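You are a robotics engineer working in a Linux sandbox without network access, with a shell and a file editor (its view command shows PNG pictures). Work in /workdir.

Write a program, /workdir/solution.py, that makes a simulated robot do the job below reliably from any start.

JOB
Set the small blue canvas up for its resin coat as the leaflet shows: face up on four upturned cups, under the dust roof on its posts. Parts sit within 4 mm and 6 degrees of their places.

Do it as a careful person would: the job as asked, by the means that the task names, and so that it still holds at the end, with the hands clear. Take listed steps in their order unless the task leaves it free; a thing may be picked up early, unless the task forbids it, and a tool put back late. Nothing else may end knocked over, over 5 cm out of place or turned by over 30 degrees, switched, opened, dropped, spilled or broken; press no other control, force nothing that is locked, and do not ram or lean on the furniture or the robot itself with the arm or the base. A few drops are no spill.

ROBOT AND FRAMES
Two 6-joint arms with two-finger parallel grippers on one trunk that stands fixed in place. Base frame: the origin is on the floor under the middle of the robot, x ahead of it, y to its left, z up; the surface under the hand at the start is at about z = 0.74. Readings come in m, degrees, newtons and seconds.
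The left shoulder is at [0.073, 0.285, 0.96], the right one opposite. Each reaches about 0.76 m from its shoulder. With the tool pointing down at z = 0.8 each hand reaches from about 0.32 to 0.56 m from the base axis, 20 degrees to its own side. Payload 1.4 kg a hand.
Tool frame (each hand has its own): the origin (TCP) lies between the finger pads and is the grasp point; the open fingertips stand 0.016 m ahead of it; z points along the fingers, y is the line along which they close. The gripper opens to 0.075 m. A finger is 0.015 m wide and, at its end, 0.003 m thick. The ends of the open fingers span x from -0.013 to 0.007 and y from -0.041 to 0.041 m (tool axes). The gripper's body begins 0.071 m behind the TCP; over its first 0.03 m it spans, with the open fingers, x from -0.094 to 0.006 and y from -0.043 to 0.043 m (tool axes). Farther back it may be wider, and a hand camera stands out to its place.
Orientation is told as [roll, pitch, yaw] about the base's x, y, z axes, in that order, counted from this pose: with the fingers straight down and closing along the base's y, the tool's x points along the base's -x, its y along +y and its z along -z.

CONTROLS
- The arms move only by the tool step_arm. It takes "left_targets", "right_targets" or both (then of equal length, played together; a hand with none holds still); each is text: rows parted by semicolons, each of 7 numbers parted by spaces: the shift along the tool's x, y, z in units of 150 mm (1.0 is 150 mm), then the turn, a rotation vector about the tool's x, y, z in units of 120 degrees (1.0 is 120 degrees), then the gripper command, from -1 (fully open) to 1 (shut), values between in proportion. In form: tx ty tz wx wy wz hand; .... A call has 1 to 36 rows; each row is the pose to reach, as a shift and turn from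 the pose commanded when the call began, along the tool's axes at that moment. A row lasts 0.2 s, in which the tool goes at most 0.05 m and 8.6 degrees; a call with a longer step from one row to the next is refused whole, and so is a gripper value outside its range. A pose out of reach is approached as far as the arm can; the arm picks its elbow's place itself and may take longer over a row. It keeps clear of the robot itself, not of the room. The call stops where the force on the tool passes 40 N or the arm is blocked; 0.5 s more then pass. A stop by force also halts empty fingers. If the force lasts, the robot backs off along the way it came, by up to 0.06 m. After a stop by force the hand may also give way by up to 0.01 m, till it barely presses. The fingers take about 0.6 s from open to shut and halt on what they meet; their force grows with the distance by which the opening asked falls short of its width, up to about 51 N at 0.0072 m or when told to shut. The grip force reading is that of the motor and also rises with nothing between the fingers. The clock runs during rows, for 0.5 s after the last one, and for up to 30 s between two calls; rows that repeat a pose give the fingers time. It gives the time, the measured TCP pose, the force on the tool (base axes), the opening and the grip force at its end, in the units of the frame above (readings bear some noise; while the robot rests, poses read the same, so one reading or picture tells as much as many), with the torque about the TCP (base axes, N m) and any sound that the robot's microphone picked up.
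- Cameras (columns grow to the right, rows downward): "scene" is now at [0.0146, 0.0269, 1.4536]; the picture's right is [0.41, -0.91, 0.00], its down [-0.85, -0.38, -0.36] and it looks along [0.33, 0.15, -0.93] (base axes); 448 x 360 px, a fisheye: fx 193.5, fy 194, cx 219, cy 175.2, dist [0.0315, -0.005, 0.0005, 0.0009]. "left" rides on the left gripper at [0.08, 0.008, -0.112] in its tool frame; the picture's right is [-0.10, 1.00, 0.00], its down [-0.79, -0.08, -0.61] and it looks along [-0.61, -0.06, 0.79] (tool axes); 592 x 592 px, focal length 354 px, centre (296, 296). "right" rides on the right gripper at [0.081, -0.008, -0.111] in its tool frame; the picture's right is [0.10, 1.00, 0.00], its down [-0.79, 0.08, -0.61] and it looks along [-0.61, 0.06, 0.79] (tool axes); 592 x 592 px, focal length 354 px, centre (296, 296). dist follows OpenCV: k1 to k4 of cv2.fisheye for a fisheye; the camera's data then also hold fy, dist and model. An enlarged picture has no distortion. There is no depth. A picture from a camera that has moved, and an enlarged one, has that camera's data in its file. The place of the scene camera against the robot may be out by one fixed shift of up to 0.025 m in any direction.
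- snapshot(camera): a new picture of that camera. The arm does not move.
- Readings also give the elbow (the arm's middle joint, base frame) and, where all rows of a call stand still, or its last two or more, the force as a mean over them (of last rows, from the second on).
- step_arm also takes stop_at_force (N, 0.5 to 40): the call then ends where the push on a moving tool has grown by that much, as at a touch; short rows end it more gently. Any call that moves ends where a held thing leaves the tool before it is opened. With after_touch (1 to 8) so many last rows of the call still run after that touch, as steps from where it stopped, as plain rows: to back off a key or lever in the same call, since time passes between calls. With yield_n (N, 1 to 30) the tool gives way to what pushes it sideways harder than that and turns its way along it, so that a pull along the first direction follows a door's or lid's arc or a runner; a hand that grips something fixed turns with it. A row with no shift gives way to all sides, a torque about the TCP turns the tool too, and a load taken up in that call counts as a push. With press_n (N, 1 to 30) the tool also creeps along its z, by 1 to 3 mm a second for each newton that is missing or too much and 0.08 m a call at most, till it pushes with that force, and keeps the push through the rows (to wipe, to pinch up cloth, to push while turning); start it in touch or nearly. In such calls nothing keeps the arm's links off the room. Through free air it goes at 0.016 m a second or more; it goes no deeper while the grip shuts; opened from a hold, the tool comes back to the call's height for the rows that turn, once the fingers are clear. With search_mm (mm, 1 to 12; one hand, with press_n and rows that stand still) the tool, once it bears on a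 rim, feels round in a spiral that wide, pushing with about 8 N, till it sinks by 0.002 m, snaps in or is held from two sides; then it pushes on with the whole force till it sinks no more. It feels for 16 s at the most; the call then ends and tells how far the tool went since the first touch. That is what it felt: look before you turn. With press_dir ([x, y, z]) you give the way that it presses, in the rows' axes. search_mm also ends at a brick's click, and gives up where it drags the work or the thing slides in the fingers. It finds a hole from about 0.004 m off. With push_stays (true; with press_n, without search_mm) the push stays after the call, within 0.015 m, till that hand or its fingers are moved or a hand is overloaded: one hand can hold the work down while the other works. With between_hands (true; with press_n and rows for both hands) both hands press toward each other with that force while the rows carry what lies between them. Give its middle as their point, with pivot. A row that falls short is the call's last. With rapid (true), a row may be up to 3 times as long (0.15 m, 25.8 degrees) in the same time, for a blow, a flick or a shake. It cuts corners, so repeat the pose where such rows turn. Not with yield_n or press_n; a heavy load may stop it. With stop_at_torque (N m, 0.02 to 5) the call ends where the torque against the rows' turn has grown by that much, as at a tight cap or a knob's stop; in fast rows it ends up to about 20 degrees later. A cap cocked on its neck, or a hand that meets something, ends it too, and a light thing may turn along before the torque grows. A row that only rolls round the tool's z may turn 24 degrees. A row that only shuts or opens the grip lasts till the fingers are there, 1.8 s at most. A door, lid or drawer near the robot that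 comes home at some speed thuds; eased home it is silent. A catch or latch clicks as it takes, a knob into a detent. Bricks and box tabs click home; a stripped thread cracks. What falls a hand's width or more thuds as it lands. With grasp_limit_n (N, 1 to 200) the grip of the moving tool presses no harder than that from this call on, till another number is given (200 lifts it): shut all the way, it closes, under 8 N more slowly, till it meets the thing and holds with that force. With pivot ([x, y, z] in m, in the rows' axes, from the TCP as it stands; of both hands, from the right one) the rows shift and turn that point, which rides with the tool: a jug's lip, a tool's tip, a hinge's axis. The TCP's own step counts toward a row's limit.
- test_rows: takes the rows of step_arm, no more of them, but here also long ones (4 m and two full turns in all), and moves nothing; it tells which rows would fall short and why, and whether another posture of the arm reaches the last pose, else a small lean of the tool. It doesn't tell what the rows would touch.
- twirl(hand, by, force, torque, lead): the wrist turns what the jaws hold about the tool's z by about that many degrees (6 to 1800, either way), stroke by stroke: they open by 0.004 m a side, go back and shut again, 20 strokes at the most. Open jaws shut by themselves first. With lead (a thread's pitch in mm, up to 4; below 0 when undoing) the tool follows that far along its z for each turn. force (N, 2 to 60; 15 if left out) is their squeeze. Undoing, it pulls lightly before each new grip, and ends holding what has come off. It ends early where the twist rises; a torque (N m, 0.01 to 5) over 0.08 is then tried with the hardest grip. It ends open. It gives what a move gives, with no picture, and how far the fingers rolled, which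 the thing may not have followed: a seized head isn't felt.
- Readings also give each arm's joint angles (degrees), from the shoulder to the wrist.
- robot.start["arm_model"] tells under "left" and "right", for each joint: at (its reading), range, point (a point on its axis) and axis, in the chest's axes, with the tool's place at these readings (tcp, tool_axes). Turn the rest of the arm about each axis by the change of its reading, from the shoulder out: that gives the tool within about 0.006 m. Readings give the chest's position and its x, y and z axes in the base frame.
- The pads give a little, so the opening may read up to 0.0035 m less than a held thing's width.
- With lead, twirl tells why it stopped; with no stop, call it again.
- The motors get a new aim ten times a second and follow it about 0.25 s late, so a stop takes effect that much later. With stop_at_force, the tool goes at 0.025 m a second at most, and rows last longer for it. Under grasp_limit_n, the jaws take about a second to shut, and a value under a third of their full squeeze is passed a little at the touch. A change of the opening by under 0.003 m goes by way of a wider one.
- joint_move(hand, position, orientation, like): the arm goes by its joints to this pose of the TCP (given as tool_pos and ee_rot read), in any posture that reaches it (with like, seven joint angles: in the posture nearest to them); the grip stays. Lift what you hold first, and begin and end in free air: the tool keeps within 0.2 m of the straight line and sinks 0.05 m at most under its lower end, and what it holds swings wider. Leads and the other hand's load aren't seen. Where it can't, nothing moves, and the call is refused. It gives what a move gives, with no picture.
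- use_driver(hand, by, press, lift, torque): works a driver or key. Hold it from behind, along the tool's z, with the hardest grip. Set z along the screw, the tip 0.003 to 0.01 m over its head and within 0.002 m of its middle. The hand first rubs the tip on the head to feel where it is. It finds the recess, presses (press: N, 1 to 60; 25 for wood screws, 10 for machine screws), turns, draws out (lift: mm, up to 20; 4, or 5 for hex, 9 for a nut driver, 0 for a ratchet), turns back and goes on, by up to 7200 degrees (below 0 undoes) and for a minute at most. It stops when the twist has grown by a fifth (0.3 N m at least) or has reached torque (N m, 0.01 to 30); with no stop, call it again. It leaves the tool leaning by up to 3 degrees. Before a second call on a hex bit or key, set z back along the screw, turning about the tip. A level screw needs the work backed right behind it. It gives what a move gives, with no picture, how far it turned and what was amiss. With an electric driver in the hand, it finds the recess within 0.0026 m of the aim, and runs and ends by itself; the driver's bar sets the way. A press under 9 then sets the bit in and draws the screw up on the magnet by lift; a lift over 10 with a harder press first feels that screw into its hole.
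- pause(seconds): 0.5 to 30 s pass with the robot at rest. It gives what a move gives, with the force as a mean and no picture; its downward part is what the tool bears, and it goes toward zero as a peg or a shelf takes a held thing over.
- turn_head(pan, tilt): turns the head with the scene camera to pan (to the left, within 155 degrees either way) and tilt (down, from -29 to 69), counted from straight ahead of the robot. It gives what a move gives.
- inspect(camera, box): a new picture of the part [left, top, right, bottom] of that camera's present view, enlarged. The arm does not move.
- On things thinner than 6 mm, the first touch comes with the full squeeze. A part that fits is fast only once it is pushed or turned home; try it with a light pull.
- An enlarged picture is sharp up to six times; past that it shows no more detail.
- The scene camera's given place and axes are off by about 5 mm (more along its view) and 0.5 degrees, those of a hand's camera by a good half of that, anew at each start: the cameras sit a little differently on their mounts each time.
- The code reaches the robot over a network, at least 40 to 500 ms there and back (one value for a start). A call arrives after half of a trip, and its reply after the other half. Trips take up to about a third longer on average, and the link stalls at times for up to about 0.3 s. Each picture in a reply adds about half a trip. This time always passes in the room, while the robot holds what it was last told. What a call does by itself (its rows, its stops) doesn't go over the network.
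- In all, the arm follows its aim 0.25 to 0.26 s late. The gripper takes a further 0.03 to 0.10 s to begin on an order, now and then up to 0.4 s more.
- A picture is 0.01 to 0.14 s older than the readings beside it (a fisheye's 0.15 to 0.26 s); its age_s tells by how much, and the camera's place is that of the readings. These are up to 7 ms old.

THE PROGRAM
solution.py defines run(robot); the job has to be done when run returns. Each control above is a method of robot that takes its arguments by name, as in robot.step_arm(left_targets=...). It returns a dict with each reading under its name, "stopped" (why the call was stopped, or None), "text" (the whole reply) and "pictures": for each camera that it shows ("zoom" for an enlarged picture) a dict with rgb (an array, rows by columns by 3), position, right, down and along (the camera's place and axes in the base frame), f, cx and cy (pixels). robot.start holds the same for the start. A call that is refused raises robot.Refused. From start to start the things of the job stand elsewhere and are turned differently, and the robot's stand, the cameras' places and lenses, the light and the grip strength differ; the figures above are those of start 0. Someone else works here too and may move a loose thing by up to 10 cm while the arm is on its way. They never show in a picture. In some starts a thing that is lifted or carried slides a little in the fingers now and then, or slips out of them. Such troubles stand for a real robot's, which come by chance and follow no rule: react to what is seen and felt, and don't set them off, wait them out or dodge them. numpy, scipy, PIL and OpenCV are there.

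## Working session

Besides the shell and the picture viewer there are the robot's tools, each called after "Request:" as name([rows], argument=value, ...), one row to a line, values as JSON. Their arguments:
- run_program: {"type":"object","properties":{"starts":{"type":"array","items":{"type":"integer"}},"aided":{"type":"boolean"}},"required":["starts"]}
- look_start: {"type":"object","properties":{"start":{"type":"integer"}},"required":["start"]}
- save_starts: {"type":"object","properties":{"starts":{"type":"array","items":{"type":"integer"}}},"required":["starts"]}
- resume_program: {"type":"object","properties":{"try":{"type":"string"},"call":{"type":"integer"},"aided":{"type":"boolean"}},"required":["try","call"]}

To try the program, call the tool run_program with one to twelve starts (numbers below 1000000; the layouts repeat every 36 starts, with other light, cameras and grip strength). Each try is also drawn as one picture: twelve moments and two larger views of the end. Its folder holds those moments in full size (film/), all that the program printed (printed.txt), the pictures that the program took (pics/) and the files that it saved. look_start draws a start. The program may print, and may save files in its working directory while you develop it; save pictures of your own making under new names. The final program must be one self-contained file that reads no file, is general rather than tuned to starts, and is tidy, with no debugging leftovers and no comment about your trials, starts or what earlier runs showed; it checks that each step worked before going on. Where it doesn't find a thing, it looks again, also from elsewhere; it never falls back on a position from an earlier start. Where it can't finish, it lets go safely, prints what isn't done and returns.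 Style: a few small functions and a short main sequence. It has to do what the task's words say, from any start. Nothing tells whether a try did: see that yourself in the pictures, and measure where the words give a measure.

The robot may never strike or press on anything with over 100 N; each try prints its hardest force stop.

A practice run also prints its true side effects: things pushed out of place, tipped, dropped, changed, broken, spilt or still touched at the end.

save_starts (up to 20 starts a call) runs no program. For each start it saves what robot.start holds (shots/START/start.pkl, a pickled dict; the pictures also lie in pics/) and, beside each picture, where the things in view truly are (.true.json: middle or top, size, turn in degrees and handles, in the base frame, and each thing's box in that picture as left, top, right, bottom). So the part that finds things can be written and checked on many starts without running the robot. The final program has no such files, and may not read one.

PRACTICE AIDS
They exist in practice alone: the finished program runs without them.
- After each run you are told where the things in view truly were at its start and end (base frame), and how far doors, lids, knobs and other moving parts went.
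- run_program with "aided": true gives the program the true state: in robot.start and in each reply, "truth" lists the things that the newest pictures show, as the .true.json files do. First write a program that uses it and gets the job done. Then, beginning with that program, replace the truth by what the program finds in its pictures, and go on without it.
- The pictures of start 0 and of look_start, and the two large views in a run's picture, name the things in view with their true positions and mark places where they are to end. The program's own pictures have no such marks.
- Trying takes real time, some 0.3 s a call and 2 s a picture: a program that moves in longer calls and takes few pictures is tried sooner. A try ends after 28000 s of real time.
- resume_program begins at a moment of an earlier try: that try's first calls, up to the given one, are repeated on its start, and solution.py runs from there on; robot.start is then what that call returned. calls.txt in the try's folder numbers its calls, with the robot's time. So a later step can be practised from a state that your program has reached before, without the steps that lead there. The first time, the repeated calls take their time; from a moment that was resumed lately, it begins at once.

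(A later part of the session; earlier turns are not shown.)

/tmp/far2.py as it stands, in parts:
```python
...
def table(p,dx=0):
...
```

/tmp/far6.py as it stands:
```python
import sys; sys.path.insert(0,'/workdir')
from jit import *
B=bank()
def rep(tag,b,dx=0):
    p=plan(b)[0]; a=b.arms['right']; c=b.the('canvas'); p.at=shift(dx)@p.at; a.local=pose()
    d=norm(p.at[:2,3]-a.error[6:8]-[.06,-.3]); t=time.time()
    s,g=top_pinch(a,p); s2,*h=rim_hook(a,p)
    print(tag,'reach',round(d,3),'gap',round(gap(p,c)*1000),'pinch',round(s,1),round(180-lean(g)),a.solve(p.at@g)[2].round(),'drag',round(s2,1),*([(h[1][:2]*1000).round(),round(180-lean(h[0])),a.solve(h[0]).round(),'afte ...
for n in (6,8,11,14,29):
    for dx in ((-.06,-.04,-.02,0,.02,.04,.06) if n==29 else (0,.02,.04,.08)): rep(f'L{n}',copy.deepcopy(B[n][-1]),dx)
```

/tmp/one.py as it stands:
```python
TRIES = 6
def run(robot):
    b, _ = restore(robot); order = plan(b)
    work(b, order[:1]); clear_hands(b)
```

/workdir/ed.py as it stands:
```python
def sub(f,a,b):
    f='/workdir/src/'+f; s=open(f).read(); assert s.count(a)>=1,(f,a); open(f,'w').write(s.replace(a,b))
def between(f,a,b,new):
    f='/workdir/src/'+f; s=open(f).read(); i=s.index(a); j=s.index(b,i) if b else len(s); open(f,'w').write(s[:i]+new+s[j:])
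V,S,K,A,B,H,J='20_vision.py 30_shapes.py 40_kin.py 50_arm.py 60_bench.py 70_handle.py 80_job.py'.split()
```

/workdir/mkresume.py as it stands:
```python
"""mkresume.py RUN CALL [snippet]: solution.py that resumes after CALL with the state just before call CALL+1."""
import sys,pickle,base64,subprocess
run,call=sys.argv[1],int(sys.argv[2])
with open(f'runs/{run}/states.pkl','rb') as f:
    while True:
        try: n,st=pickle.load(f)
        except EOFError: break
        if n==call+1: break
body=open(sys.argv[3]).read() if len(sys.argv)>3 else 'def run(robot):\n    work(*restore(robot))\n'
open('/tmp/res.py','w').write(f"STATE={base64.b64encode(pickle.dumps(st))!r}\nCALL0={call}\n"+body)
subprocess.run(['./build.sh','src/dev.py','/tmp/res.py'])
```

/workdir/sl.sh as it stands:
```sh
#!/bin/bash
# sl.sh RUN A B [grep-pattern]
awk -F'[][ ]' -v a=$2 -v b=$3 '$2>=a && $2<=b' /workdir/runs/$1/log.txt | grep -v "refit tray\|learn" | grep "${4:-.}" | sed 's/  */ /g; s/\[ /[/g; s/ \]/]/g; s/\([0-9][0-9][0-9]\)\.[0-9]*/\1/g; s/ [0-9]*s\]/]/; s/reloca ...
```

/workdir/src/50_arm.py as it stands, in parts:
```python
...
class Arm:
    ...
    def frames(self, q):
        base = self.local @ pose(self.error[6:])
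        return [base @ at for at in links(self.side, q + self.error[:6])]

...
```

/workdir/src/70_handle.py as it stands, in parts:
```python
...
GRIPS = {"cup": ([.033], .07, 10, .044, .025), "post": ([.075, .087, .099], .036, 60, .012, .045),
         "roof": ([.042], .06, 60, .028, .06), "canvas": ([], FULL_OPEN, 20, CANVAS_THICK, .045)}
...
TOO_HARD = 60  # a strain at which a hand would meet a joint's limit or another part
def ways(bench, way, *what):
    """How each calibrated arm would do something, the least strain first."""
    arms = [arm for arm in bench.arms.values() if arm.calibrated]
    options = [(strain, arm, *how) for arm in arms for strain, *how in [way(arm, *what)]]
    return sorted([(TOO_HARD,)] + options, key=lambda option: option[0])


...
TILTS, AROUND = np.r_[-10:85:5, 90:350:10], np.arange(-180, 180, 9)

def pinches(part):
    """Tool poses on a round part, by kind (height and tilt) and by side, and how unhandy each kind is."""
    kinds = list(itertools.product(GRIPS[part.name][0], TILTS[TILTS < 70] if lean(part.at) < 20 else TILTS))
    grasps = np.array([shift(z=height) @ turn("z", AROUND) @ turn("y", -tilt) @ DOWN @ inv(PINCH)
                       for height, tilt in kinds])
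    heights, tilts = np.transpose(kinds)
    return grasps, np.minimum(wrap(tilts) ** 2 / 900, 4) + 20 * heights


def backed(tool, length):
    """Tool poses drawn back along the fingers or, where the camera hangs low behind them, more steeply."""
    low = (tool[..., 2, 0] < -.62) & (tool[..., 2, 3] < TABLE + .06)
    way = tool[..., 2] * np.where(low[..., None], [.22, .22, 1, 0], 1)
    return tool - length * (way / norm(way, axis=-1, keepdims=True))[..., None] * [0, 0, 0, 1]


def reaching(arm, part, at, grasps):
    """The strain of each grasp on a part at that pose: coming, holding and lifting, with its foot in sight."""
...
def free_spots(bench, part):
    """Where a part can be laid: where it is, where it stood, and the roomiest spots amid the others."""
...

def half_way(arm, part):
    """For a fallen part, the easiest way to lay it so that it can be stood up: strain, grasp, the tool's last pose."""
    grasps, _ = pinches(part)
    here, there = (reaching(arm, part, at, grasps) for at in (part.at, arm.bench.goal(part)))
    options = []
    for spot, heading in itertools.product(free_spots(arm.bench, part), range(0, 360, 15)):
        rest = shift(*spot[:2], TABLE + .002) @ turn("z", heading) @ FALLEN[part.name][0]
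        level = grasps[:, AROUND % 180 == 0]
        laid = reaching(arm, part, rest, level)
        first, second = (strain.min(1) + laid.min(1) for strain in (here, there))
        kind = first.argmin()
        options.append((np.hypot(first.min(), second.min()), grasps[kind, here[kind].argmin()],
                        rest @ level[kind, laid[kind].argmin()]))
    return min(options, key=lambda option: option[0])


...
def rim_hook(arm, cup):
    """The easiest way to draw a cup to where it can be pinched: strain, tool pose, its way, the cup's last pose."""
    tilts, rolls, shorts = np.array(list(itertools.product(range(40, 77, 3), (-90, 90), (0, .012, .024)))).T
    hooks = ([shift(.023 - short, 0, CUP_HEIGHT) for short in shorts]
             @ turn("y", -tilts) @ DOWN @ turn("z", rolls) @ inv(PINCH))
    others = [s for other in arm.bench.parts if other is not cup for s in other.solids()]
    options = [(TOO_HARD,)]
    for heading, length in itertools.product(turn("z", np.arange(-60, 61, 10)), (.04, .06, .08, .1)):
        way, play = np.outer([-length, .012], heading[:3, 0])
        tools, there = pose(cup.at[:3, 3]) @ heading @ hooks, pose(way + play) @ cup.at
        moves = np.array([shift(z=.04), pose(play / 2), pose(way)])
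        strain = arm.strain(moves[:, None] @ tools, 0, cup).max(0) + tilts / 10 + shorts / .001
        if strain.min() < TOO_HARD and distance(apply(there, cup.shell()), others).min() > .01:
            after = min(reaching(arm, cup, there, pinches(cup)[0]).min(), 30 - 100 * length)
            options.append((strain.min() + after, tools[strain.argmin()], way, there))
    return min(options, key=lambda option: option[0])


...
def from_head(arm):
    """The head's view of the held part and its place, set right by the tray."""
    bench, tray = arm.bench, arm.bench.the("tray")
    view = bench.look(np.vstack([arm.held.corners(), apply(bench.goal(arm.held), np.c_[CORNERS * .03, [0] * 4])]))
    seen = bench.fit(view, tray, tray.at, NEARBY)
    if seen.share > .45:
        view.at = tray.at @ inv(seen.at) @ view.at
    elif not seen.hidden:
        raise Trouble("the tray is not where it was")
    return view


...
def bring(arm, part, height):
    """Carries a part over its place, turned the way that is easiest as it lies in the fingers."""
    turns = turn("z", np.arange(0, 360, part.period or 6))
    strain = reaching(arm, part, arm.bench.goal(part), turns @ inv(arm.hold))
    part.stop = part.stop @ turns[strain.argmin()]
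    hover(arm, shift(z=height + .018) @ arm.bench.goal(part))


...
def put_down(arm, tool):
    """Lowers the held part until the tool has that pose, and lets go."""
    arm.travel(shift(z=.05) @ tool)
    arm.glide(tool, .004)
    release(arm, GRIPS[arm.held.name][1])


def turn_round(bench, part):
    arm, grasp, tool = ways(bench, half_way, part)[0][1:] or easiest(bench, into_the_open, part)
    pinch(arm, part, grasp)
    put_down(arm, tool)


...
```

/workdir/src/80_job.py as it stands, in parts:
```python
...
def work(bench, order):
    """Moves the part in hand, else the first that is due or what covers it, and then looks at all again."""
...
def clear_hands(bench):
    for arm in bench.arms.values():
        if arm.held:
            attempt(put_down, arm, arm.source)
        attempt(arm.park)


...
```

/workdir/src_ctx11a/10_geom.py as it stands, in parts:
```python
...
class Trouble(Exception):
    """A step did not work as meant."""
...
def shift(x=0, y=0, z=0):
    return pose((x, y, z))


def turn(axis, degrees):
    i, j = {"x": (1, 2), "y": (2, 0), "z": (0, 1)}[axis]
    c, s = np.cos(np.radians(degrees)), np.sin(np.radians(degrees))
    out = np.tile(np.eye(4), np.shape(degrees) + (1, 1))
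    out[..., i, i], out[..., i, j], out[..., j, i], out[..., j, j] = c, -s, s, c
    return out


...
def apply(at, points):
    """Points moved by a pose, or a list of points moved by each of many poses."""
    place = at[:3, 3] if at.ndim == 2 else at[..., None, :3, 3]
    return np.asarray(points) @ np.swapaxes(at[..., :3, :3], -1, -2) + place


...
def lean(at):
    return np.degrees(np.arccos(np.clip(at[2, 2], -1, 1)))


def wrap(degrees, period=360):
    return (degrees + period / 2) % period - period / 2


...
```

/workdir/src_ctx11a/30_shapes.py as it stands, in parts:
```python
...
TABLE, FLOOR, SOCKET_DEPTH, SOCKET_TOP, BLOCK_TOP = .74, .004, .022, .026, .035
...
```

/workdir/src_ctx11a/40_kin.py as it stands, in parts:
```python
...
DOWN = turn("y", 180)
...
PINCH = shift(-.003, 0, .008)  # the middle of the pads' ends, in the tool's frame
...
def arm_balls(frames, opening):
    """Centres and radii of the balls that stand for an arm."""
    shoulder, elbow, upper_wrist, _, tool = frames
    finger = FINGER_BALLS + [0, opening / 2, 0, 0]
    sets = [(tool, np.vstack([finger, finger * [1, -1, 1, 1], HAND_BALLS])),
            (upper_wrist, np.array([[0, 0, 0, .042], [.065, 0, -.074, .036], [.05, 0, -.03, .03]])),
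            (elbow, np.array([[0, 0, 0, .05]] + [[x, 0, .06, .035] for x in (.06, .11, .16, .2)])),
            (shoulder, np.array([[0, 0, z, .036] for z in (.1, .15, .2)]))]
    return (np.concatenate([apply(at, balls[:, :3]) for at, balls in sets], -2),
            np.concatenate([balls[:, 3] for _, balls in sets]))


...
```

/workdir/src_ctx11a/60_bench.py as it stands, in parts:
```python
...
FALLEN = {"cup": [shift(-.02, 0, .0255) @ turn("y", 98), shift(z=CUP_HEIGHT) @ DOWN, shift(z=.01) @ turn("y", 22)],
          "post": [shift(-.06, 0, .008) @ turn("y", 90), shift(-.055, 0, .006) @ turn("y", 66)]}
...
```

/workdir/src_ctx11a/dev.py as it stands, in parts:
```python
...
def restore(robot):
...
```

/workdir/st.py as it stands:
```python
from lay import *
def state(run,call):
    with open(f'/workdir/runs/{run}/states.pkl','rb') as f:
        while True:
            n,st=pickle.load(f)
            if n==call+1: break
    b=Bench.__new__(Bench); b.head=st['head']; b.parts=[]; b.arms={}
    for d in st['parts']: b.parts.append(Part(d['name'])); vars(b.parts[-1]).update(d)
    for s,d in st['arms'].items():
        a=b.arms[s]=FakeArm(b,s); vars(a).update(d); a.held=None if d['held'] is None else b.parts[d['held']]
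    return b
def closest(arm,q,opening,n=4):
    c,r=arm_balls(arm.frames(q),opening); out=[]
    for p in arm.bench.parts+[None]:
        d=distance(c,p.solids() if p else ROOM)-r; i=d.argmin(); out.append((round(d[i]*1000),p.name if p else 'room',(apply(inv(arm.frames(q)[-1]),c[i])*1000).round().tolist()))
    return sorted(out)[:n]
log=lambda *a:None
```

```bash
cd /workdir && python3 - <<'P'
import sys; sys.path.insert(0,'/workdir')
from ed import *
between(H,"def pinches(part):","def backed(",'''def pinches(part):
    """Tool poses on a round part, by kind (height and tilt) and by side, and how unhandy each kind is."""
    upright = lean(part.at) < 20
    kinds = list(itertools.product(GRIPS[part.name][0], TILTS[TILTS < 70] if upright else TILTS))
    grasps = np.array([shift(z=height) @ turn("z", AROUND) @ turn("y", -tilt) @ DOWN @ inv(PINCH)
                       for height, tilt in kinds])
    heights, tilts = np.transpose(kinds)
    slant = np.maximum(tilts - 30, 0) / 5 * (upright and part.name == "cup")  # held slantwise, its taper creeps
    return grasps, np.minimum(wrap(tilts) ** 2 / 900, 4) + 20 * heights + slant ** 2


''')
sub(H,'''def half_way(arm, part):''','''def lying(part, spots):
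    """Poses of a part on its side at these spots, heading all ways."""
    return np.concatenate([shift(*spot[:2], TABLE + .002) @ turn("z", np.arange(0, 360, 15)) @ FALLEN[part.name][0]
                           for spot in spots])


def half_way(arm, part):''')
sub(H,'''    options = []
    for spot, heading in itertools.product(free_spots(arm.bench, part), range(0, 360, 15)):
        rest = shift(*spot[:2], TABLE + .002) @ turn("z", heading) @ FALLEN[part.name][0]
        level = grasps[:, AROUND % 180 == 0]
''','''    options, level = [], grasps[:, AROUND % 180 == 0]
    for rest in lying(part, free_spots(arm.bench, part)):
''')
sub(H,"+ tilts / 10 + shorts / .001","+ (tilts - 45) / 10 + shorts / .001")
sub(H,"""    options = [(TOO_HARD,)]
    for heading""","""    options, (grasps, unhandy) = [(TOO_HARD,)], pinches(cup)
    for heading""")
sub(H,"after = min(reaching(arm, cup, there, pinches(cup)[0]).min(), 30 - 100 * length)","after = min(*reaching(arm, cup, there, grasps).min(1) + unhandy, 30 - 100 * length)")
sub(H,'''    part.stop = part.stop @ turns[strain.argmin()]
''','''    if strain.min() > TOO_HARD and part.name in FALLEN:
        lay_aside(arm, part)
        raise Trouble(f"the {part.name} has to be taken anew")
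    part.stop = part.stop @ turns[strain.argmin()]
''')
sub(H,'''def turn_round(''','''def lay_aside(arm, part):
    """Lays a part that has swung in the fingers on its side on the table."""
    grasps, rests = turn("z", AROUND) @ inv(arm.hold), lying(part, free_spots(arm.bench, part)[1:])
    strain = np.array([reaching(arm, part, rest, grasps) + 20 * abs((rest @ grasps)[:, 2, 1]) for rest in rests])
    rest, grasp = np.unravel_index(strain.argmin(), strain.shape)
    put_down(arm, rests[rest] @ grasps[grasp])


def turn_round(''')
P
./build.sh src/dev.py; python3 /tmp/far6.py | cut -c1-90;  python3 mkresume.py 070_start209 92 /tmp/one.py; cat > /tmp/one3.py <<'E'
TRIES = 10
def run(robot):
    b, order = restore(robot)
    work(b, order[:1]); clear_hands(b)
E
python3 mkresume.py 070_start209 92 /tmp/one3.py
```

```text
L6 reach 0.616 gap 33 pinch 25.8 35 50.0 drag 27.1 [-35.  20.] 52 [ 10.  69.  60.   3. -31
L6 reach 0.636 gap 53 pinch 27.4 35 33.0 drag 23.6 [-56.  21.] 40 [  -1.   65.   61.   12.
L6 reach 0.656 gap 73 pinch 57.5 40 33.0 drag 20.1 [-39.  -7.] 43 [ 3. 69. 54. 11.  5. 96.
L6 reach 0.696 gap 113 pinch 139.4 55 38.0 drag 28.5 [-75. -27.] 52 [  0.  77.  44.   5.  
L8 reach 0.654 gap 74 pinch 35.8 50 44.0 drag 15.7 [-39.  -7.] 49 [ -8.  72.  53.   6.  14
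L8 reach 0.674 gap 94 pinch 69.7 50 37.0 drag 26.6 [-59. -10.] 52 [ -8.  77.  45.   7.  14
L8 reach 0.694 gap 114 pinch 93.9 55 31.0 drag 34.6 [-79. -14.] 55 [  0.  76.  51.  -2.   
L8 reach 0.734 gap 154 pinch 247.7 65 34.0 drag 48.3 [-38. -14.] 73 [ -3.  90.  38. -20.  
L11 reach 0.628 gap 26 pinch 27.9 35 41.0 drag 60 0.3
L11 reach 0.648 gap 46 pinch 52.3 40 38.0 drag 27.8 [-39.   7.] 46 [  2.  66.  64.   5.  -
L11 reach 0.668 gap 66 pinch 98.9 50 31.0 drag 27.4 [-59.  10.] 46 [  2.  71.  53.  11.  -
L11 reach 0.708 gap 106 pinch 203.6 55 32.0 drag 42.5 [-56. -21.] 55 [  4.  81.  40.   6. 
L14 reach 0.613 gap 21 pinch 25.3 35 53.0 drag 52.4 [-26.  31.] 55 [  8.  82.  34.  28. -4
L14 reach 0.633 gap 41 pinch 30.2 35 36.0 drag 33.6 [-35.  20.] 52 [  5.  72.  55.   8. -2
L14 reach 0.653 gap 60 pinch 52.0 40 36.0 drag 33.7 [-59. -10.] 40 [-2. 71. 50. 21.  8. 93
L14 reach 0.693 gap 100 pinch 133.4 50 27.0 drag 37.9 [-98. -17.] 55 [-2. 76. 51. -1. 10. 
L29 reach 0.638 gap 79 pinch 34.3 35 31.0 drag 12.6 [-40.  -0.] 40 [-1. 67. 57. 21.  2. 88
L29 reach 0.658 gap 99 pinch 61.2 45 40.0 drag 13.8 [-75.  27.] 46 [  -6.   68.   59.   12
L29 reach 0.678 gap 119 pinch 82.4 50 36.0 drag 14.7 [-79. -14.] 49 [-3. 73. 52. 12. 11. 9
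L29 reach 0.698 gap 139 pinch 89.4 55 30.0 drag 20.7 [-98. -17.] 52 [-3. 79. 43. 12. 11. 9
L29 reach 0.717 gap 159 pinch 126.0 60 33.0 drag 30.2 [-59. -10.] 67 [ -4.  82.  49. -12. 
L29 reach 0.737 gap 179 pinch 262.4 65 28.0 drag 45.4 [-59. -10.] 70 [ -4.  86.  44. -14. 
L29 reach 0.757 gap 199 pinch 1001.3 20 -63.0 drag 60 0.2
```

Request:
resume_program(try="070_start209", call=92, aided=true)

```text
start 209: the program ran to its end; ended at 509 s after 123 calls; force stops 0; side effects: none; picture: runs/071_start209/film.png
truly, at the start (base frame, m): drip tray middle [0.413, -0.055, 0.753], turned 99.0 degrees; riser cup middle [0.279, -0.259, 0.762], turned 0.0 degrees; riser cup middle [0.355, -0.328, 0.762], turned 155.0 degrees; riser cup middle [0.33, -0.428, 0.762], turned -71.0 degrees; small blue canvas middle [0.495, -0.302, 0.784], turned -94.0 degrees; roof post middle [0.403, -0.425, 0.804], turned -91.0 degrees; roof post middle [0.447, -0.426, 0.804], turned -91.0 degrees; roof post middle [0.491, -0.427, 0.804], turned -91.0 degrees; roof post middle [0.535, -0.427, 0.804], turned -91.0 degrees; dust roof middle [0.45, 0.227, 0.766], turned -90.0 degrees; yellow t-shirt middle [0.443, -0.681, 0.766], its own corners (two of the hem, then the upper outer ends) [[0.461, -0.689, 0.741], [0.427, -0.63, 0.741], [0.405, -0.594, 0.745], [0.509, -0.754, 0.741]], the middle of its top edge [0.443, -0.566, 0.741], 24% lying open; post holder middle [0.469, -0.426, 0.753], turned -91.0 degrees; canvas block middle [0.495, -0.302, 0.757], turned -94.0 degrees; coating leaflet middle [0.685, 0.057, 0.873], turned -86.0 degrees
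truly, at the end (base frame, m): drip tray middle [0.417, -0.05, 0.753], turned 98.0 degrees; riser cup middle [0.279, -0.259, 0.762], turned 0.0 degrees; riser cup middle [0.355, -0.328, 0.762], turned 155.0 degrees; riser cup middle [0.33, -0.428, 0.762], turned -71.0 degrees; small blue canvas middle [0.495, -0.302, 0.784], turned -94.0 degrees; roof post middle [0.403, -0.425, 0.804], turned -91.0 degrees; roof post middle [0.447, -0.426, 0.804], turned -91.0 degrees; roof post middle [0.491, -0.427, 0.804], turned -91.0 degrees; roof post middle [0.535, -0.427, 0.804], turned -91.0 degrees; dust roof middle [0.45, 0.227, 0.766], turned -90.0 degrees; brown carton right bottom flap middle [0.326, 0.73, 0.744], turned to -0.0 degrees (shut 90.0, open 0.0); brown carton back bottom flap middle [0.322, 0.765, 0.751], turned to 0.0 degrees (shut 90.0, open 0.0); brown carton right wall middle [0.411, 0.73, 0.744], turned to 2.0 degrees (shut 90.0, open 0.0); red tape gun middle [0.445, 0.489, 0.769], turned 10.0 degrees; yellow t-shirt middle [0.443, -0.681, 0.766], its own corners (two of the hem, then the upper outer ends) [[0.461, -0.689, 0.741], [0.427, -0.63, 0.741], [0.405, -0.594, 0.745], [0.509, -0.754, 0.741]], the middle of its top edge [0.443, -0.566, 0.741], 24% lying open; brown carton back wall middle [0.411, 0.765, 0.751], turned to 178.0 degrees (shut 90.0, open 0.0)
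truly, parts that move: brown carton back bottom flap turns from 90 (shut) to 0 (open) degrees: 0 at the start, 0 to 0 on the way, 0 at the end; brown carton back wall turns from 90 (shut) to 0 (open) degrees: 178 at the start, 178 to 178 on the way, 178 at the end; brown carton right bottom flap turns from 90 (shut) to 0 (open) degrees: -0 at the start, -0 to -0 on the way, -0 at the end; brown carton right wall turns from 90 (shut) to 0 (open) degrees: 2 at the start, 2 to 2 on the way, 2 at the end
Trouble: the cup has to be taken anew
Trouble: the tray is not where it was
Trouble: the tray is not where it was
Trouble: the tray is not where it was
Trouble: the tray is not where it was
Trouble: the tray is not where it was
```

```bash
cd /workdir && W=170 ./sl.sh 071_start209 41 165 | grep -v "rr canvas\|rr post\|park" | head -70
```

```text
[96] == cup [116 -537 980] yaw -27.5 lean 74.8 -> [479 -0.3 744] yaw 128 lean 0.0
[97] put_down/travel r n35 [393 -229 836] lag [3.3 1.3 5.9] q [24 25 111 49 -8 76] w 39.6 g 9.9 F [1.3, 1.3, -0.5]
[98] put_down/glide r n27 [388 -231 778] lag [-0.9 -0.2 -1.2] q [24 33 115 39 -9 77] w 39.6 g 9.3 F [0.1, 0.1, -0.5]
[99] release/grip r n4 [388 -231 778] lag [-0.9 -0.3 -1.3] q [24 33 115 39 -9 76] w 69.3 g 0.1 F [-0.5, 0.2, -0.5]
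[100] withdraw/glide r n12 [387 -222 827] lag [0.1 0.6 -1.] q [25 26 111 49 -8 76] w 69.3 g 0.0 F [2.4, 0.6, -0.6]
[100] TROUBLE the cup has to be taken anew
[102] release/grip r n4 [387 -222 827] lag [-0.1 0.4 -1.2] q [25 26 111 49 -8 75] w 74.5 g 0.1 F [1.4, 0.3, -0.2]
[103] withdraw/glide r n12 [386 -213 876] lag [0.4 1.6 -1.2] q [27 22 105 60 -8 74] w 74.5 g 0.0 F [1.7, 0.6, -0.3]
[112] fit7 attempt/update cup sh 1.00 n 60 [401 -270 766] yaw 149 lean 98.0 d [3.4 -3.3 0.] T [375, -243, 762] 20.0 98 E [0.3 1. 1.2]
[113] fit8 rr cup sh 1.00 n 60 [402 -270 766] yaw 149 lean 98.0 d [4.1 -3.1 0.] T [375, -243, 762] 20.0 98 E [1.2 1.3 1.2]
[114] fit9 rr cup sh 1.00 n 60 [402 -270 766] yaw 149 lean 98.0 d [4.1 -3.1 0.] T [375, -243, 762] 20.0 98 E [1.2 1.3 1.2]
[114] == cup [402 -270 766] yaw 149 lean 98.0 -> [479 -0.4 744] yaw 128 lean 0.0
[116] second_sight/travel r n16 [303 -319 882] lag [0.2 -2.2 2.3] q [-17 -9 138 39 27 27] w 74.5 g 0.0 F [0.2, -1.0, 1.3]
[117] fit10 second_sight/register tray sh 0.82 n 426 [434 -55.3 738] yaw 98.7 lean 0.1 d [-2.8 2. -1.7] T [417, -50, 753] 98.0 0 E [-2.8 2. -1.7]
[118] EXAMINE cup sh 1.00 [402 -270 765] yaw 149 lean 98.2 T 98 E [1.5 0.9 0.2]
[119] pinch/travel r n14 [380 -231 841] lag [1.1 -2.4 5.] q [8 13 123 39 -6 -87] w 69.6 g 0.1 F [0.2, -1.1, 0.1]
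[120] fit11 pinch/register cup sh 1.00 n 60 [400 -272 763] yaw 149 lean 98.1 d [-2.2 -1.2 -1.8] T [375, -243, 762] 20.0 98 E [-0.8 -0.2 -1.5]
[121] pinch/glide r n14 [384 -232 797] lag [-2.1 0.2 -0.2] q [8 20 126 29 -6 -86] w 69.6 g 0.1 F [0.8, 1.1, -1.2]
[122] fit12 pinch/register cup sh 1.00 n 60 [402 -269 765] yaw 149 lean 98.2 d [0.4 1.1 0.2] T [375, -243, 762] 20.0 98 E [1.8 2.1 0.4]
[123] pinch/glide r n18 [391 -234 767] lag [-0.9 0.7 -1.] q [7 26 127 23 -6 -86] w 69.6 g 0.0 F [2.6, -0.2, -1.7]
[124] take/grip r n8 [391 -235 767] lag [-1. 0.2 -1.1] q [7 26 127 23 -6 -85] w 42.5 g 12.6 F [0.6, 0.0, -0.3]
[125] step/glide r n11 [391 -237 792] lag [-1. -1.8 -0.7] q [7 22 126 28 -6 -86] w 42.5 g 12.4 F [-2.3, -1.2, 0.6]
[126] put_down/travel r n12 [378 -248 818] lag [-2.3 -3.1 -3.] q [8 23 114 40 -3 -28] w 42.5 g 12.4 F [-2.3, -1.7, -0.8]
[127] put_down/glide r n27 [381 -244 770] lag [0.3 0.2 0.1] q [8 31 117 30 -2 -27] w 42.5 g 11.9 F [-1.8, -0.5, 1.4]
[128] release/grip r n4 [381 -244 770] lag [0.4 0.1 0.2] q [8 31 117 30 -2 -27] w 69.9 g 0.1 F [-1.1, 1.2, -0.6]
[129] withdraw/glide r n12 [375 -243 818] lag [0.9 -0.3 -1.6] q [9 23 115 40 -2 -27] w 69.9 g 0.0 F [2.8, -0.4, -1.5]
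[138] fit19 attempt/update cup sh 0.80 n 48 [413 -264 768] yaw -141 lean 98.1 d [-4. -10.1 0.] T [372, -256, 761] 95.0 98 E [-0.5 4.3 4.3]
[139] fit20 rr cup sh 1.00 n 60 [412 -269 768] yaw -147 lean 98.1 d [-5.3 -14.5 0.] T [372, -256, 761] 95.0 98 E [-1.1 2.2 4.3]
[140] fit21 rr cup sh 1.00 n 60 [412 -269 768] yaw -148 lean 98.1 d [-5.4 -14.8 0.] T [372, -256, 761] 95.0 98 E [-1.1 2.1 4.3]
[140] == cup [412 -269 768] yaw -147 lean 98.1 -> [479 -0.4 744] yaw 98.6 lean 0.0
[142] second_sight/travel r n21 [324 -342 896] lag [-0.8 -2.1 3.2] q [-13 -9 133 45 22 68] w 74.8 g 0.0 F [0.2, -1.1, 2.3]
[143] fit22 second_sight/register tray sh 0.77 n 294 [433 -54.7 738] yaw 98.7 lean 0.3 d [-4.1 2.5 -1.7] T [417, -50, 753] 98.0 0 E [-4. 2.5 -1.7]
[144] EXAMINE cup sh 0.97 [414 -271 763] yaw -148 lean 97.7 T 98 E [1.3 0.6 -0.2]
[144] easiest right 41.6
[145] pinch/travel r n14 [362 -250 833] lag [1. -0.6 3.3] q [21 0 153 -6 -29 -36] w 69.7 g 0.1 F [1.1, 0.2, 2.1]
[146] fit23 pinch/register cup sh 0.98 n 59 [412 -271 763] yaw -148 lean 97.7 d [-2. -0.5 -0.5] T [372, -256, 761] 95.0 98 E [-0.7 0.1 -0.7]
[147] pinch/glide r n14 [369 -253 791] lag [-0.9 -0.4 -0.5] q [20 13 155 -21 -28 -35] w 69.7 g 0.0 F [-1.8, -0.5, -1.1]
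[148] fit24 pinch/register cup sh 0.93 n 51 [414 -270 763] yaw -148 lean 97.6 d [-0.2 0.1 -0.3] T [372, -256, 761] 95.0 98 E [1.1 0.7 -0.5]
[149] pinch/glide r n18 [375 -256 762] lag [-1.8 -0.3 -0.6] q [19 23 155 -32 -28 -34] w 69.7 g 0.0 F [0.4, -0.2, -0.5]
[150] take/grip r n8 [375 -256 762] lag [-1.7 -0.3 -0.6] q [19 23 155 -32 -28 -34] w 41.5 g 11.9 F [-0.5, -0.7, 0.5]
[151] step/glide r n11 [373 -257 787] lag [-3.1 -1.9 -0.1] q [19 14 155 -23 -28 -35] w 41.5 g 12.3 F [-2.5, -1.1, 2.2]
[152] hover/travel r n29 [478 -2.7 818] lag [1.9 -4.1 2.6] q [53 57 80 37 -48 101] w 41.5 g 12.4 F [-2.6, -5.2, 1.6]
[153] step/glide r n11 [475 -0.6 814] lag [-0.3 -2. -1.6] q [53 58 81 36 -48 101] w 41.5 g 12.1 F [0.0, -1.8, 0.1]
[154] fit25 feel/register tray sh 0.93 n 248 [436 -54.4 742] yaw 98.3 lean 0.2 d [-0.8 2.9 2.6] T [417, -50, 753] 98.0 0 E [-0.7 2.9 2.6]
[155] fit26 feel/from_head tray sh 0.45 n 46 [437 -56.8 740] yaw 98.9 lean 0.0 d [-0.1 0.4 0.] T [417, -50, 753] 98.0 0 E [-0.1 0.4 0.]
[155] TROUBLE the tray is not where it was
[157] withdraw/glide r n12 [475 -2.7 841] lag [-0.7 -1.3 -7.3] q [53 54 79 41 -48 101] w 41.5 g 12.5 F [3.4, 6.8, -2.8]
```

```bash
cd /workdir && W=170 ./sl.sh 071_start209 157 265 "from_head\|register\|easiest\|TROUBLE\|put_down" | head -30; python3 mont.py 2 1 runs/071_start209/fit026.jpg runs/071_start209/fit025.jpg; grep -n "hidden" src/20_vision.py
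```

```text
[170] fit33 feel/register tray sh 0.92 n 247 [437 -55.5 742] yaw 98.2 lean 0.1 d [-0.2 1.8 2.4] T [417, -50, 753] 98.0 0 E [-0.1 1.8 2.4]
[171] fit34 feel/from_head tray sh 0.43 n 42 [437 -56.9 740] yaw 98.9 lean 0.0 d [-0.1 0.4 0.] T [417, -50, 753] 98.0 0 E [-0.1 0.4 0.]
[171] TROUBLE the tray is not where it was
[176] fit35 feel/register tray sh 0.91 n 242 [437 -55.2 742] yaw 98.2 lean 0.2 d [-0.1 2. 2.4] T [417, -50, 753] 98.0 0 E [-0.1 2. 2.4]
[177] fit36 feel/from_head tray sh 0.43 n 39 [437 -56.9 740] yaw 98.9 lean 0.0 d [-0.1 0.3 0.] T [417, -50, 753] 98.0 0 E [-0.1 0.3 0.]
[177] TROUBLE the tray is not where it was
[192] fit43 feel/register tray sh 0.92 n 250 [437 -55.6 742] yaw 98.2 lean 0.2 d [-0.2 1.7 2.6] T [417, -50, 753] 98.0 0 E [-0.2 1.7 2.6]
[193] fit44 feel/from_head tray sh 0.43 n 39 [437 -56.9 740] yaw 98.9 lean 0.0 d [-0.1 0.3 0.] T [417, -50, 753] 98.0 0 E [-0.1 0.3 0.]
[193] TROUBLE the tray is not where it was
[198] fit45 feel/register tray sh 0.91 n 249 [437 -55.5 742] yaw 98.2 lean 0.2 d [-0.1 1.8 2.5] T [417, -50, 753] 98.0 0 E [-0.1 1.8 2.5]
[199] fit46 feel/from_head tray sh 0.41 n 39 [437 -56.9 740] yaw 98.9 lean 0.0 d [-0.1 0.4 0.] T [417, -50, 753] 98.0 0 E [-0.1 0.4 0.]
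[199] TROUBLE the tray is not where it was
[211] put_down/travel r n22 [376 -255 823] lag [1.3 1.1 2.9] q [19 5 151 -10 -27 -34] w 37.8 g 7.7 F [0.1, -1.4, 2.9]
[212] put_down/glide r n29 [373 -255 760] lag [-1.9 0.8 -1.6] q [19 23 154 -31 -28 -34] w 37.8 g 7.3 F [0.5, 0.0, -1.1]
119:        self.share, self.hidden = self.count / max(self.visible, 20), self.visible < 20
```

View /workdir/pics/m.png

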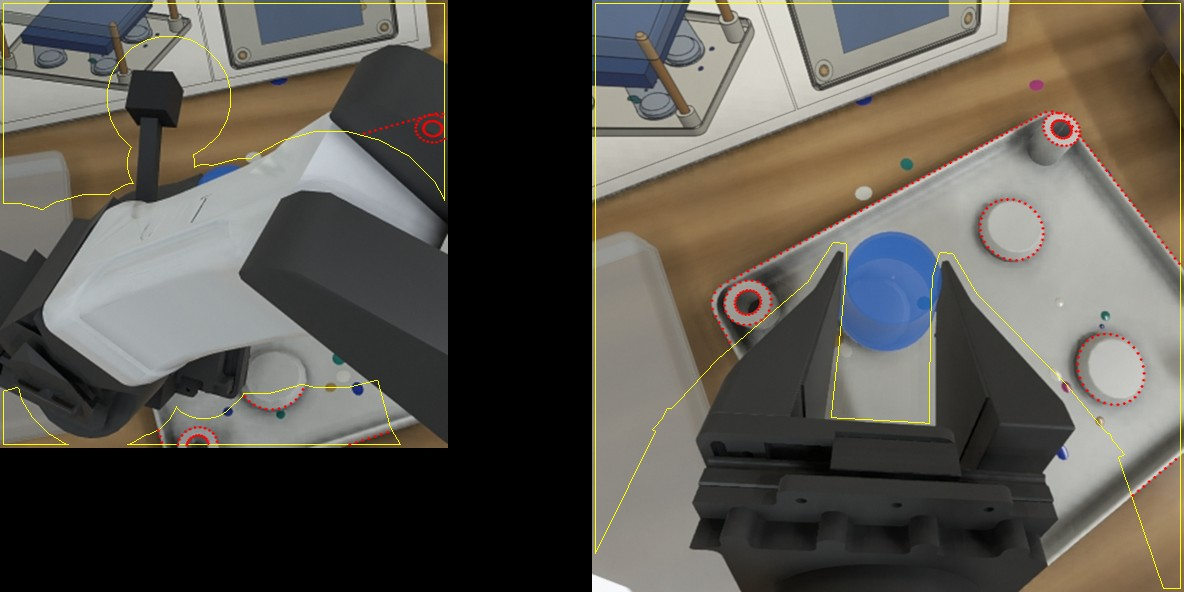

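```bash
cd /workdir && cat > /tmp/elb.py <<'E'
import sys; sys.path.insert(0,'/workdir')
from st import *
b=state('071_start209',154); a=b.arms['right']
with open('/workdir/runs/071_start209/fits.pkl','rb') as f:
    while True:
        d=pickle.load(f)
        if d['n']==26: break
im,at,fo,c=d['views'][0]; im=np.ascontiguousarray(cv2.imdecode(im,-1)[...,:3]); im=np.pad(im,((150,0),(0,250),(0,0)))
F=a.frames(a.aim)
for p,col in [([0,0,0,.05],(255,0,0)),([.06,0,.06,.035],(255,0,0)),([.11,0,.06,.035],(255,0,0)),([.2,0,.06,.035],(255,0,0)),([0,0,.06,.04],(0,255,0)),([-.04,0,.05,.04],(0,255,255))]:
    l=apply(inv(at)@F[1],p[:3]); px=c+fo*l[:2]/l[2]+[0,150]; cv2.circle(im,tuple(px.astype(int)),int(fo*p[3]/l[2]),col,1)
for z in(.1,.15,.2):
    l=apply(inv(at)@F[0],[0,0,z]); px=c+fo*l[:2]/l[2]+[0,150]; cv2.circle(im,tuple(px.astype(int)),int(fo*.036/l[2]),(255,0,255),1)
cv2.imwrite('/workdir/pics/m.png',im[...,::-1])
E
python3 /tmp/elb.py
```

```text
(no output)
```

View /workdir/pics/m.png

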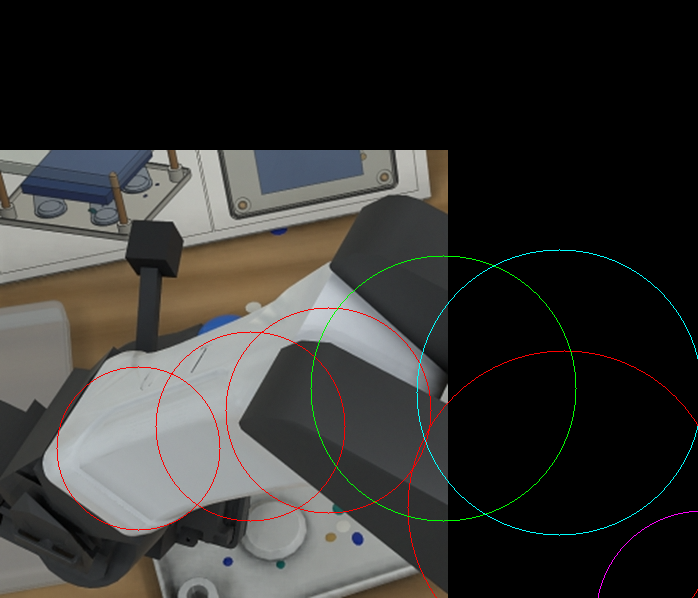

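```bash
cd /workdir && python3 - <<'P'
import sys; sys.path.insert(0,'/workdir')
from ed import *
sub(K,"""            (elbow, np.array([[0, 0, 0, .05]] + [[x, 0, .06, .035] for x in (.06, .11, .16, .2)])),
""","""            (elbow, np.array([[0, 0, 0, .05]] + [[x, 0, .06, .035] for x in (.06, .11, .16, .2)])),
            (elbow, np.array([[x, y, x, .03] for x in (.025, .055) for y in (-.025, .025)])),
""")
sub(H,"    elif not seen.hidden:\n","    elif seen.share < .3 and not seen.hidden:\n")
P
python3 mkresume.py 070_start209 92 /tmp/one3.py
```

```text
(no output)
```

Request:
resume_program(try="070_start209", call=92, aided=true)

```text
start 209: the program ran to its end; ended at 414 s after 78 calls; force stops 0; side effects: none; picture: runs/072_start209/film.png
truly, at the start (base frame, m): drip tray middle [0.413, -0.055, 0.753], turned 99.0 degrees; riser cup middle [0.279, -0.259, 0.762], turned 0.0 degrees; riser cup middle [0.355, -0.328, 0.762], turned 155.0 degrees; riser cup middle [0.33, -0.428, 0.762], turned -71.0 degrees; small blue canvas middle [0.495, -0.302, 0.784], turned -94.0 degrees; roof post middle [0.403, -0.425, 0.804], turned -91.0 degrees; roof post middle [0.447, -0.426, 0.804], turned -91.0 degrees; roof post middle [0.491, -0.427, 0.804], turned -91.0 degrees; roof post middle [0.535, -0.427, 0.804], turned -91.0 degrees; dust roof middle [0.45, 0.227, 0.766], turned -90.0 degrees; yellow t-shirt middle [0.443, -0.681, 0.766], its own corners (two of the hem, then the upper outer ends) [[0.461, -0.689, 0.741], [0.427, -0.63, 0.741], [0.405, -0.594, 0.745], [0.509, -0.754, 0.741]], the middle of its top edge [0.443, -0.566, 0.741], 24% lying open; post holder middle [0.469, -0.426, 0.753], turned -91.0 degrees; canvas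 block middle [0.495, -0.302, 0.757], turned -94.0 degrees; coating leaflet middle [0.685, 0.057, 0.873], turned -86.0 degrees
truly, at the end (base frame, m): drip tray middle [0.417, -0.05, 0.753], turned 98.0 degrees; riser cup middle [0.355, -0.328, 0.762], turned 155.0 degrees; riser cup middle [0.33, -0.428, 0.762], turned -71.0 degrees; riser cup middle [0.461, 0.007, 0.766], turned -106.0 degrees; small blue canvas middle [0.495, -0.302, 0.784], turned -94.0 degrees; roof post middle [0.403, -0.425, 0.804], turned -91.0 degrees; roof post middle [0.447, -0.426, 0.804], turned -91.0 degrees; roof post middle [0.491, -0.427, 0.804], turned -91.0 degrees; roof post middle [0.535, -0.427, 0.804], turned -91.0 degrees; dust roof middle [0.45, 0.227, 0.766], turned -90.0 degrees; brown carton back bottom flap middle [0.322, 0.765, 0.751], turned to 0.0 degrees (shut 90.0, open 0.0); red tape gun middle [0.445, 0.489, 0.769], turned 10.0 degrees; yellow t-shirt middle [0.443, -0.681, 0.766], its own corners (two of the hem, then the upper outer ends) [[0.461, -0.689, 0.741], [0.427, -0.63, 0.741], [0.405, -0.594, 0.745], [0.509, -0.754, 0.741]], the middle of its top edge [0.443, -0.566, 0.741], 24% lying open; brown carton back wall middle [0.411, 0.765, 0.751], turned to 178.0 degrees (shut 90.0, open 0.0)
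truly, parts that move: brown carton right bottom flap turns from 90 (shut) to 0 (open) degrees: -0 at the start, -0 to -0 on the way, -0 at the end; brown carton back bottom flap turns from 90 (shut) to 0 (open) degrees: 0 at the start, 0 to 0 on the way, 0 at the end; brown carton right wall turns from 90 (shut) to 0 (open) degrees: 2 at the start, 2 to 2 on the way, 2 at the end; brown carton back wall turns from 90 (shut) to 0 (open) degrees: 178 at the start, 178 to 178 on the way, 178 at the end
Trouble: the cup has to be taken anew
```

```bash
cd /workdir && W=170 ./sl.sh 072_start209 41 265 "from_head\|== \|easiest\|TROUBLE\|sunk\|miss\|rr cup" | tail -24
```

```text
[96] == cup [116 -537 980] yaw -27.5 lean 74.8 -> [479 -0.3 744] yaw 128 lean 0.0
[100] TROUBLE the cup has to be taken anew
[114] == cup [399 -272 765] yaw 148 lean 97.9 -> [479 -0.4 744] yaw 128 lean 0.0
[140] == cup [403 -267 771] yaw 165 lean 98.3 -> [479 -0.4 744] yaw 98.6 lean 0.0
[144] easiest left 42.3
[155] fit26 feel/from_head tray sh 1.00 n 44 [438 -56.9 740] yaw 98.7 lean 0.0 d [0.5 0.3 0.] T [417, -50, 753] 98.0 0 E [0.5 0.3 0.]
[158] fit30 feel/from_head tray sh 1.00 n 86 [437 -57.3 740] yaw 98.6 lean 0.0 d [0.2 -0. 0.] T [417, -50, 753] 98.0 0 E [0.2 -0. 0.]
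[158] miss [-0.1 0.6 -1.] [-0.1 -0. -0.]
[159] sunk to [481 0.2 747] yaw 74.6 lean 0.4
```

```bash
cd /workdir && ./build.sh && cp solution.py solution_073.py && awk 'length>120' solution.py; ./build.sh src/dev.py
```

```text
(no output)
```

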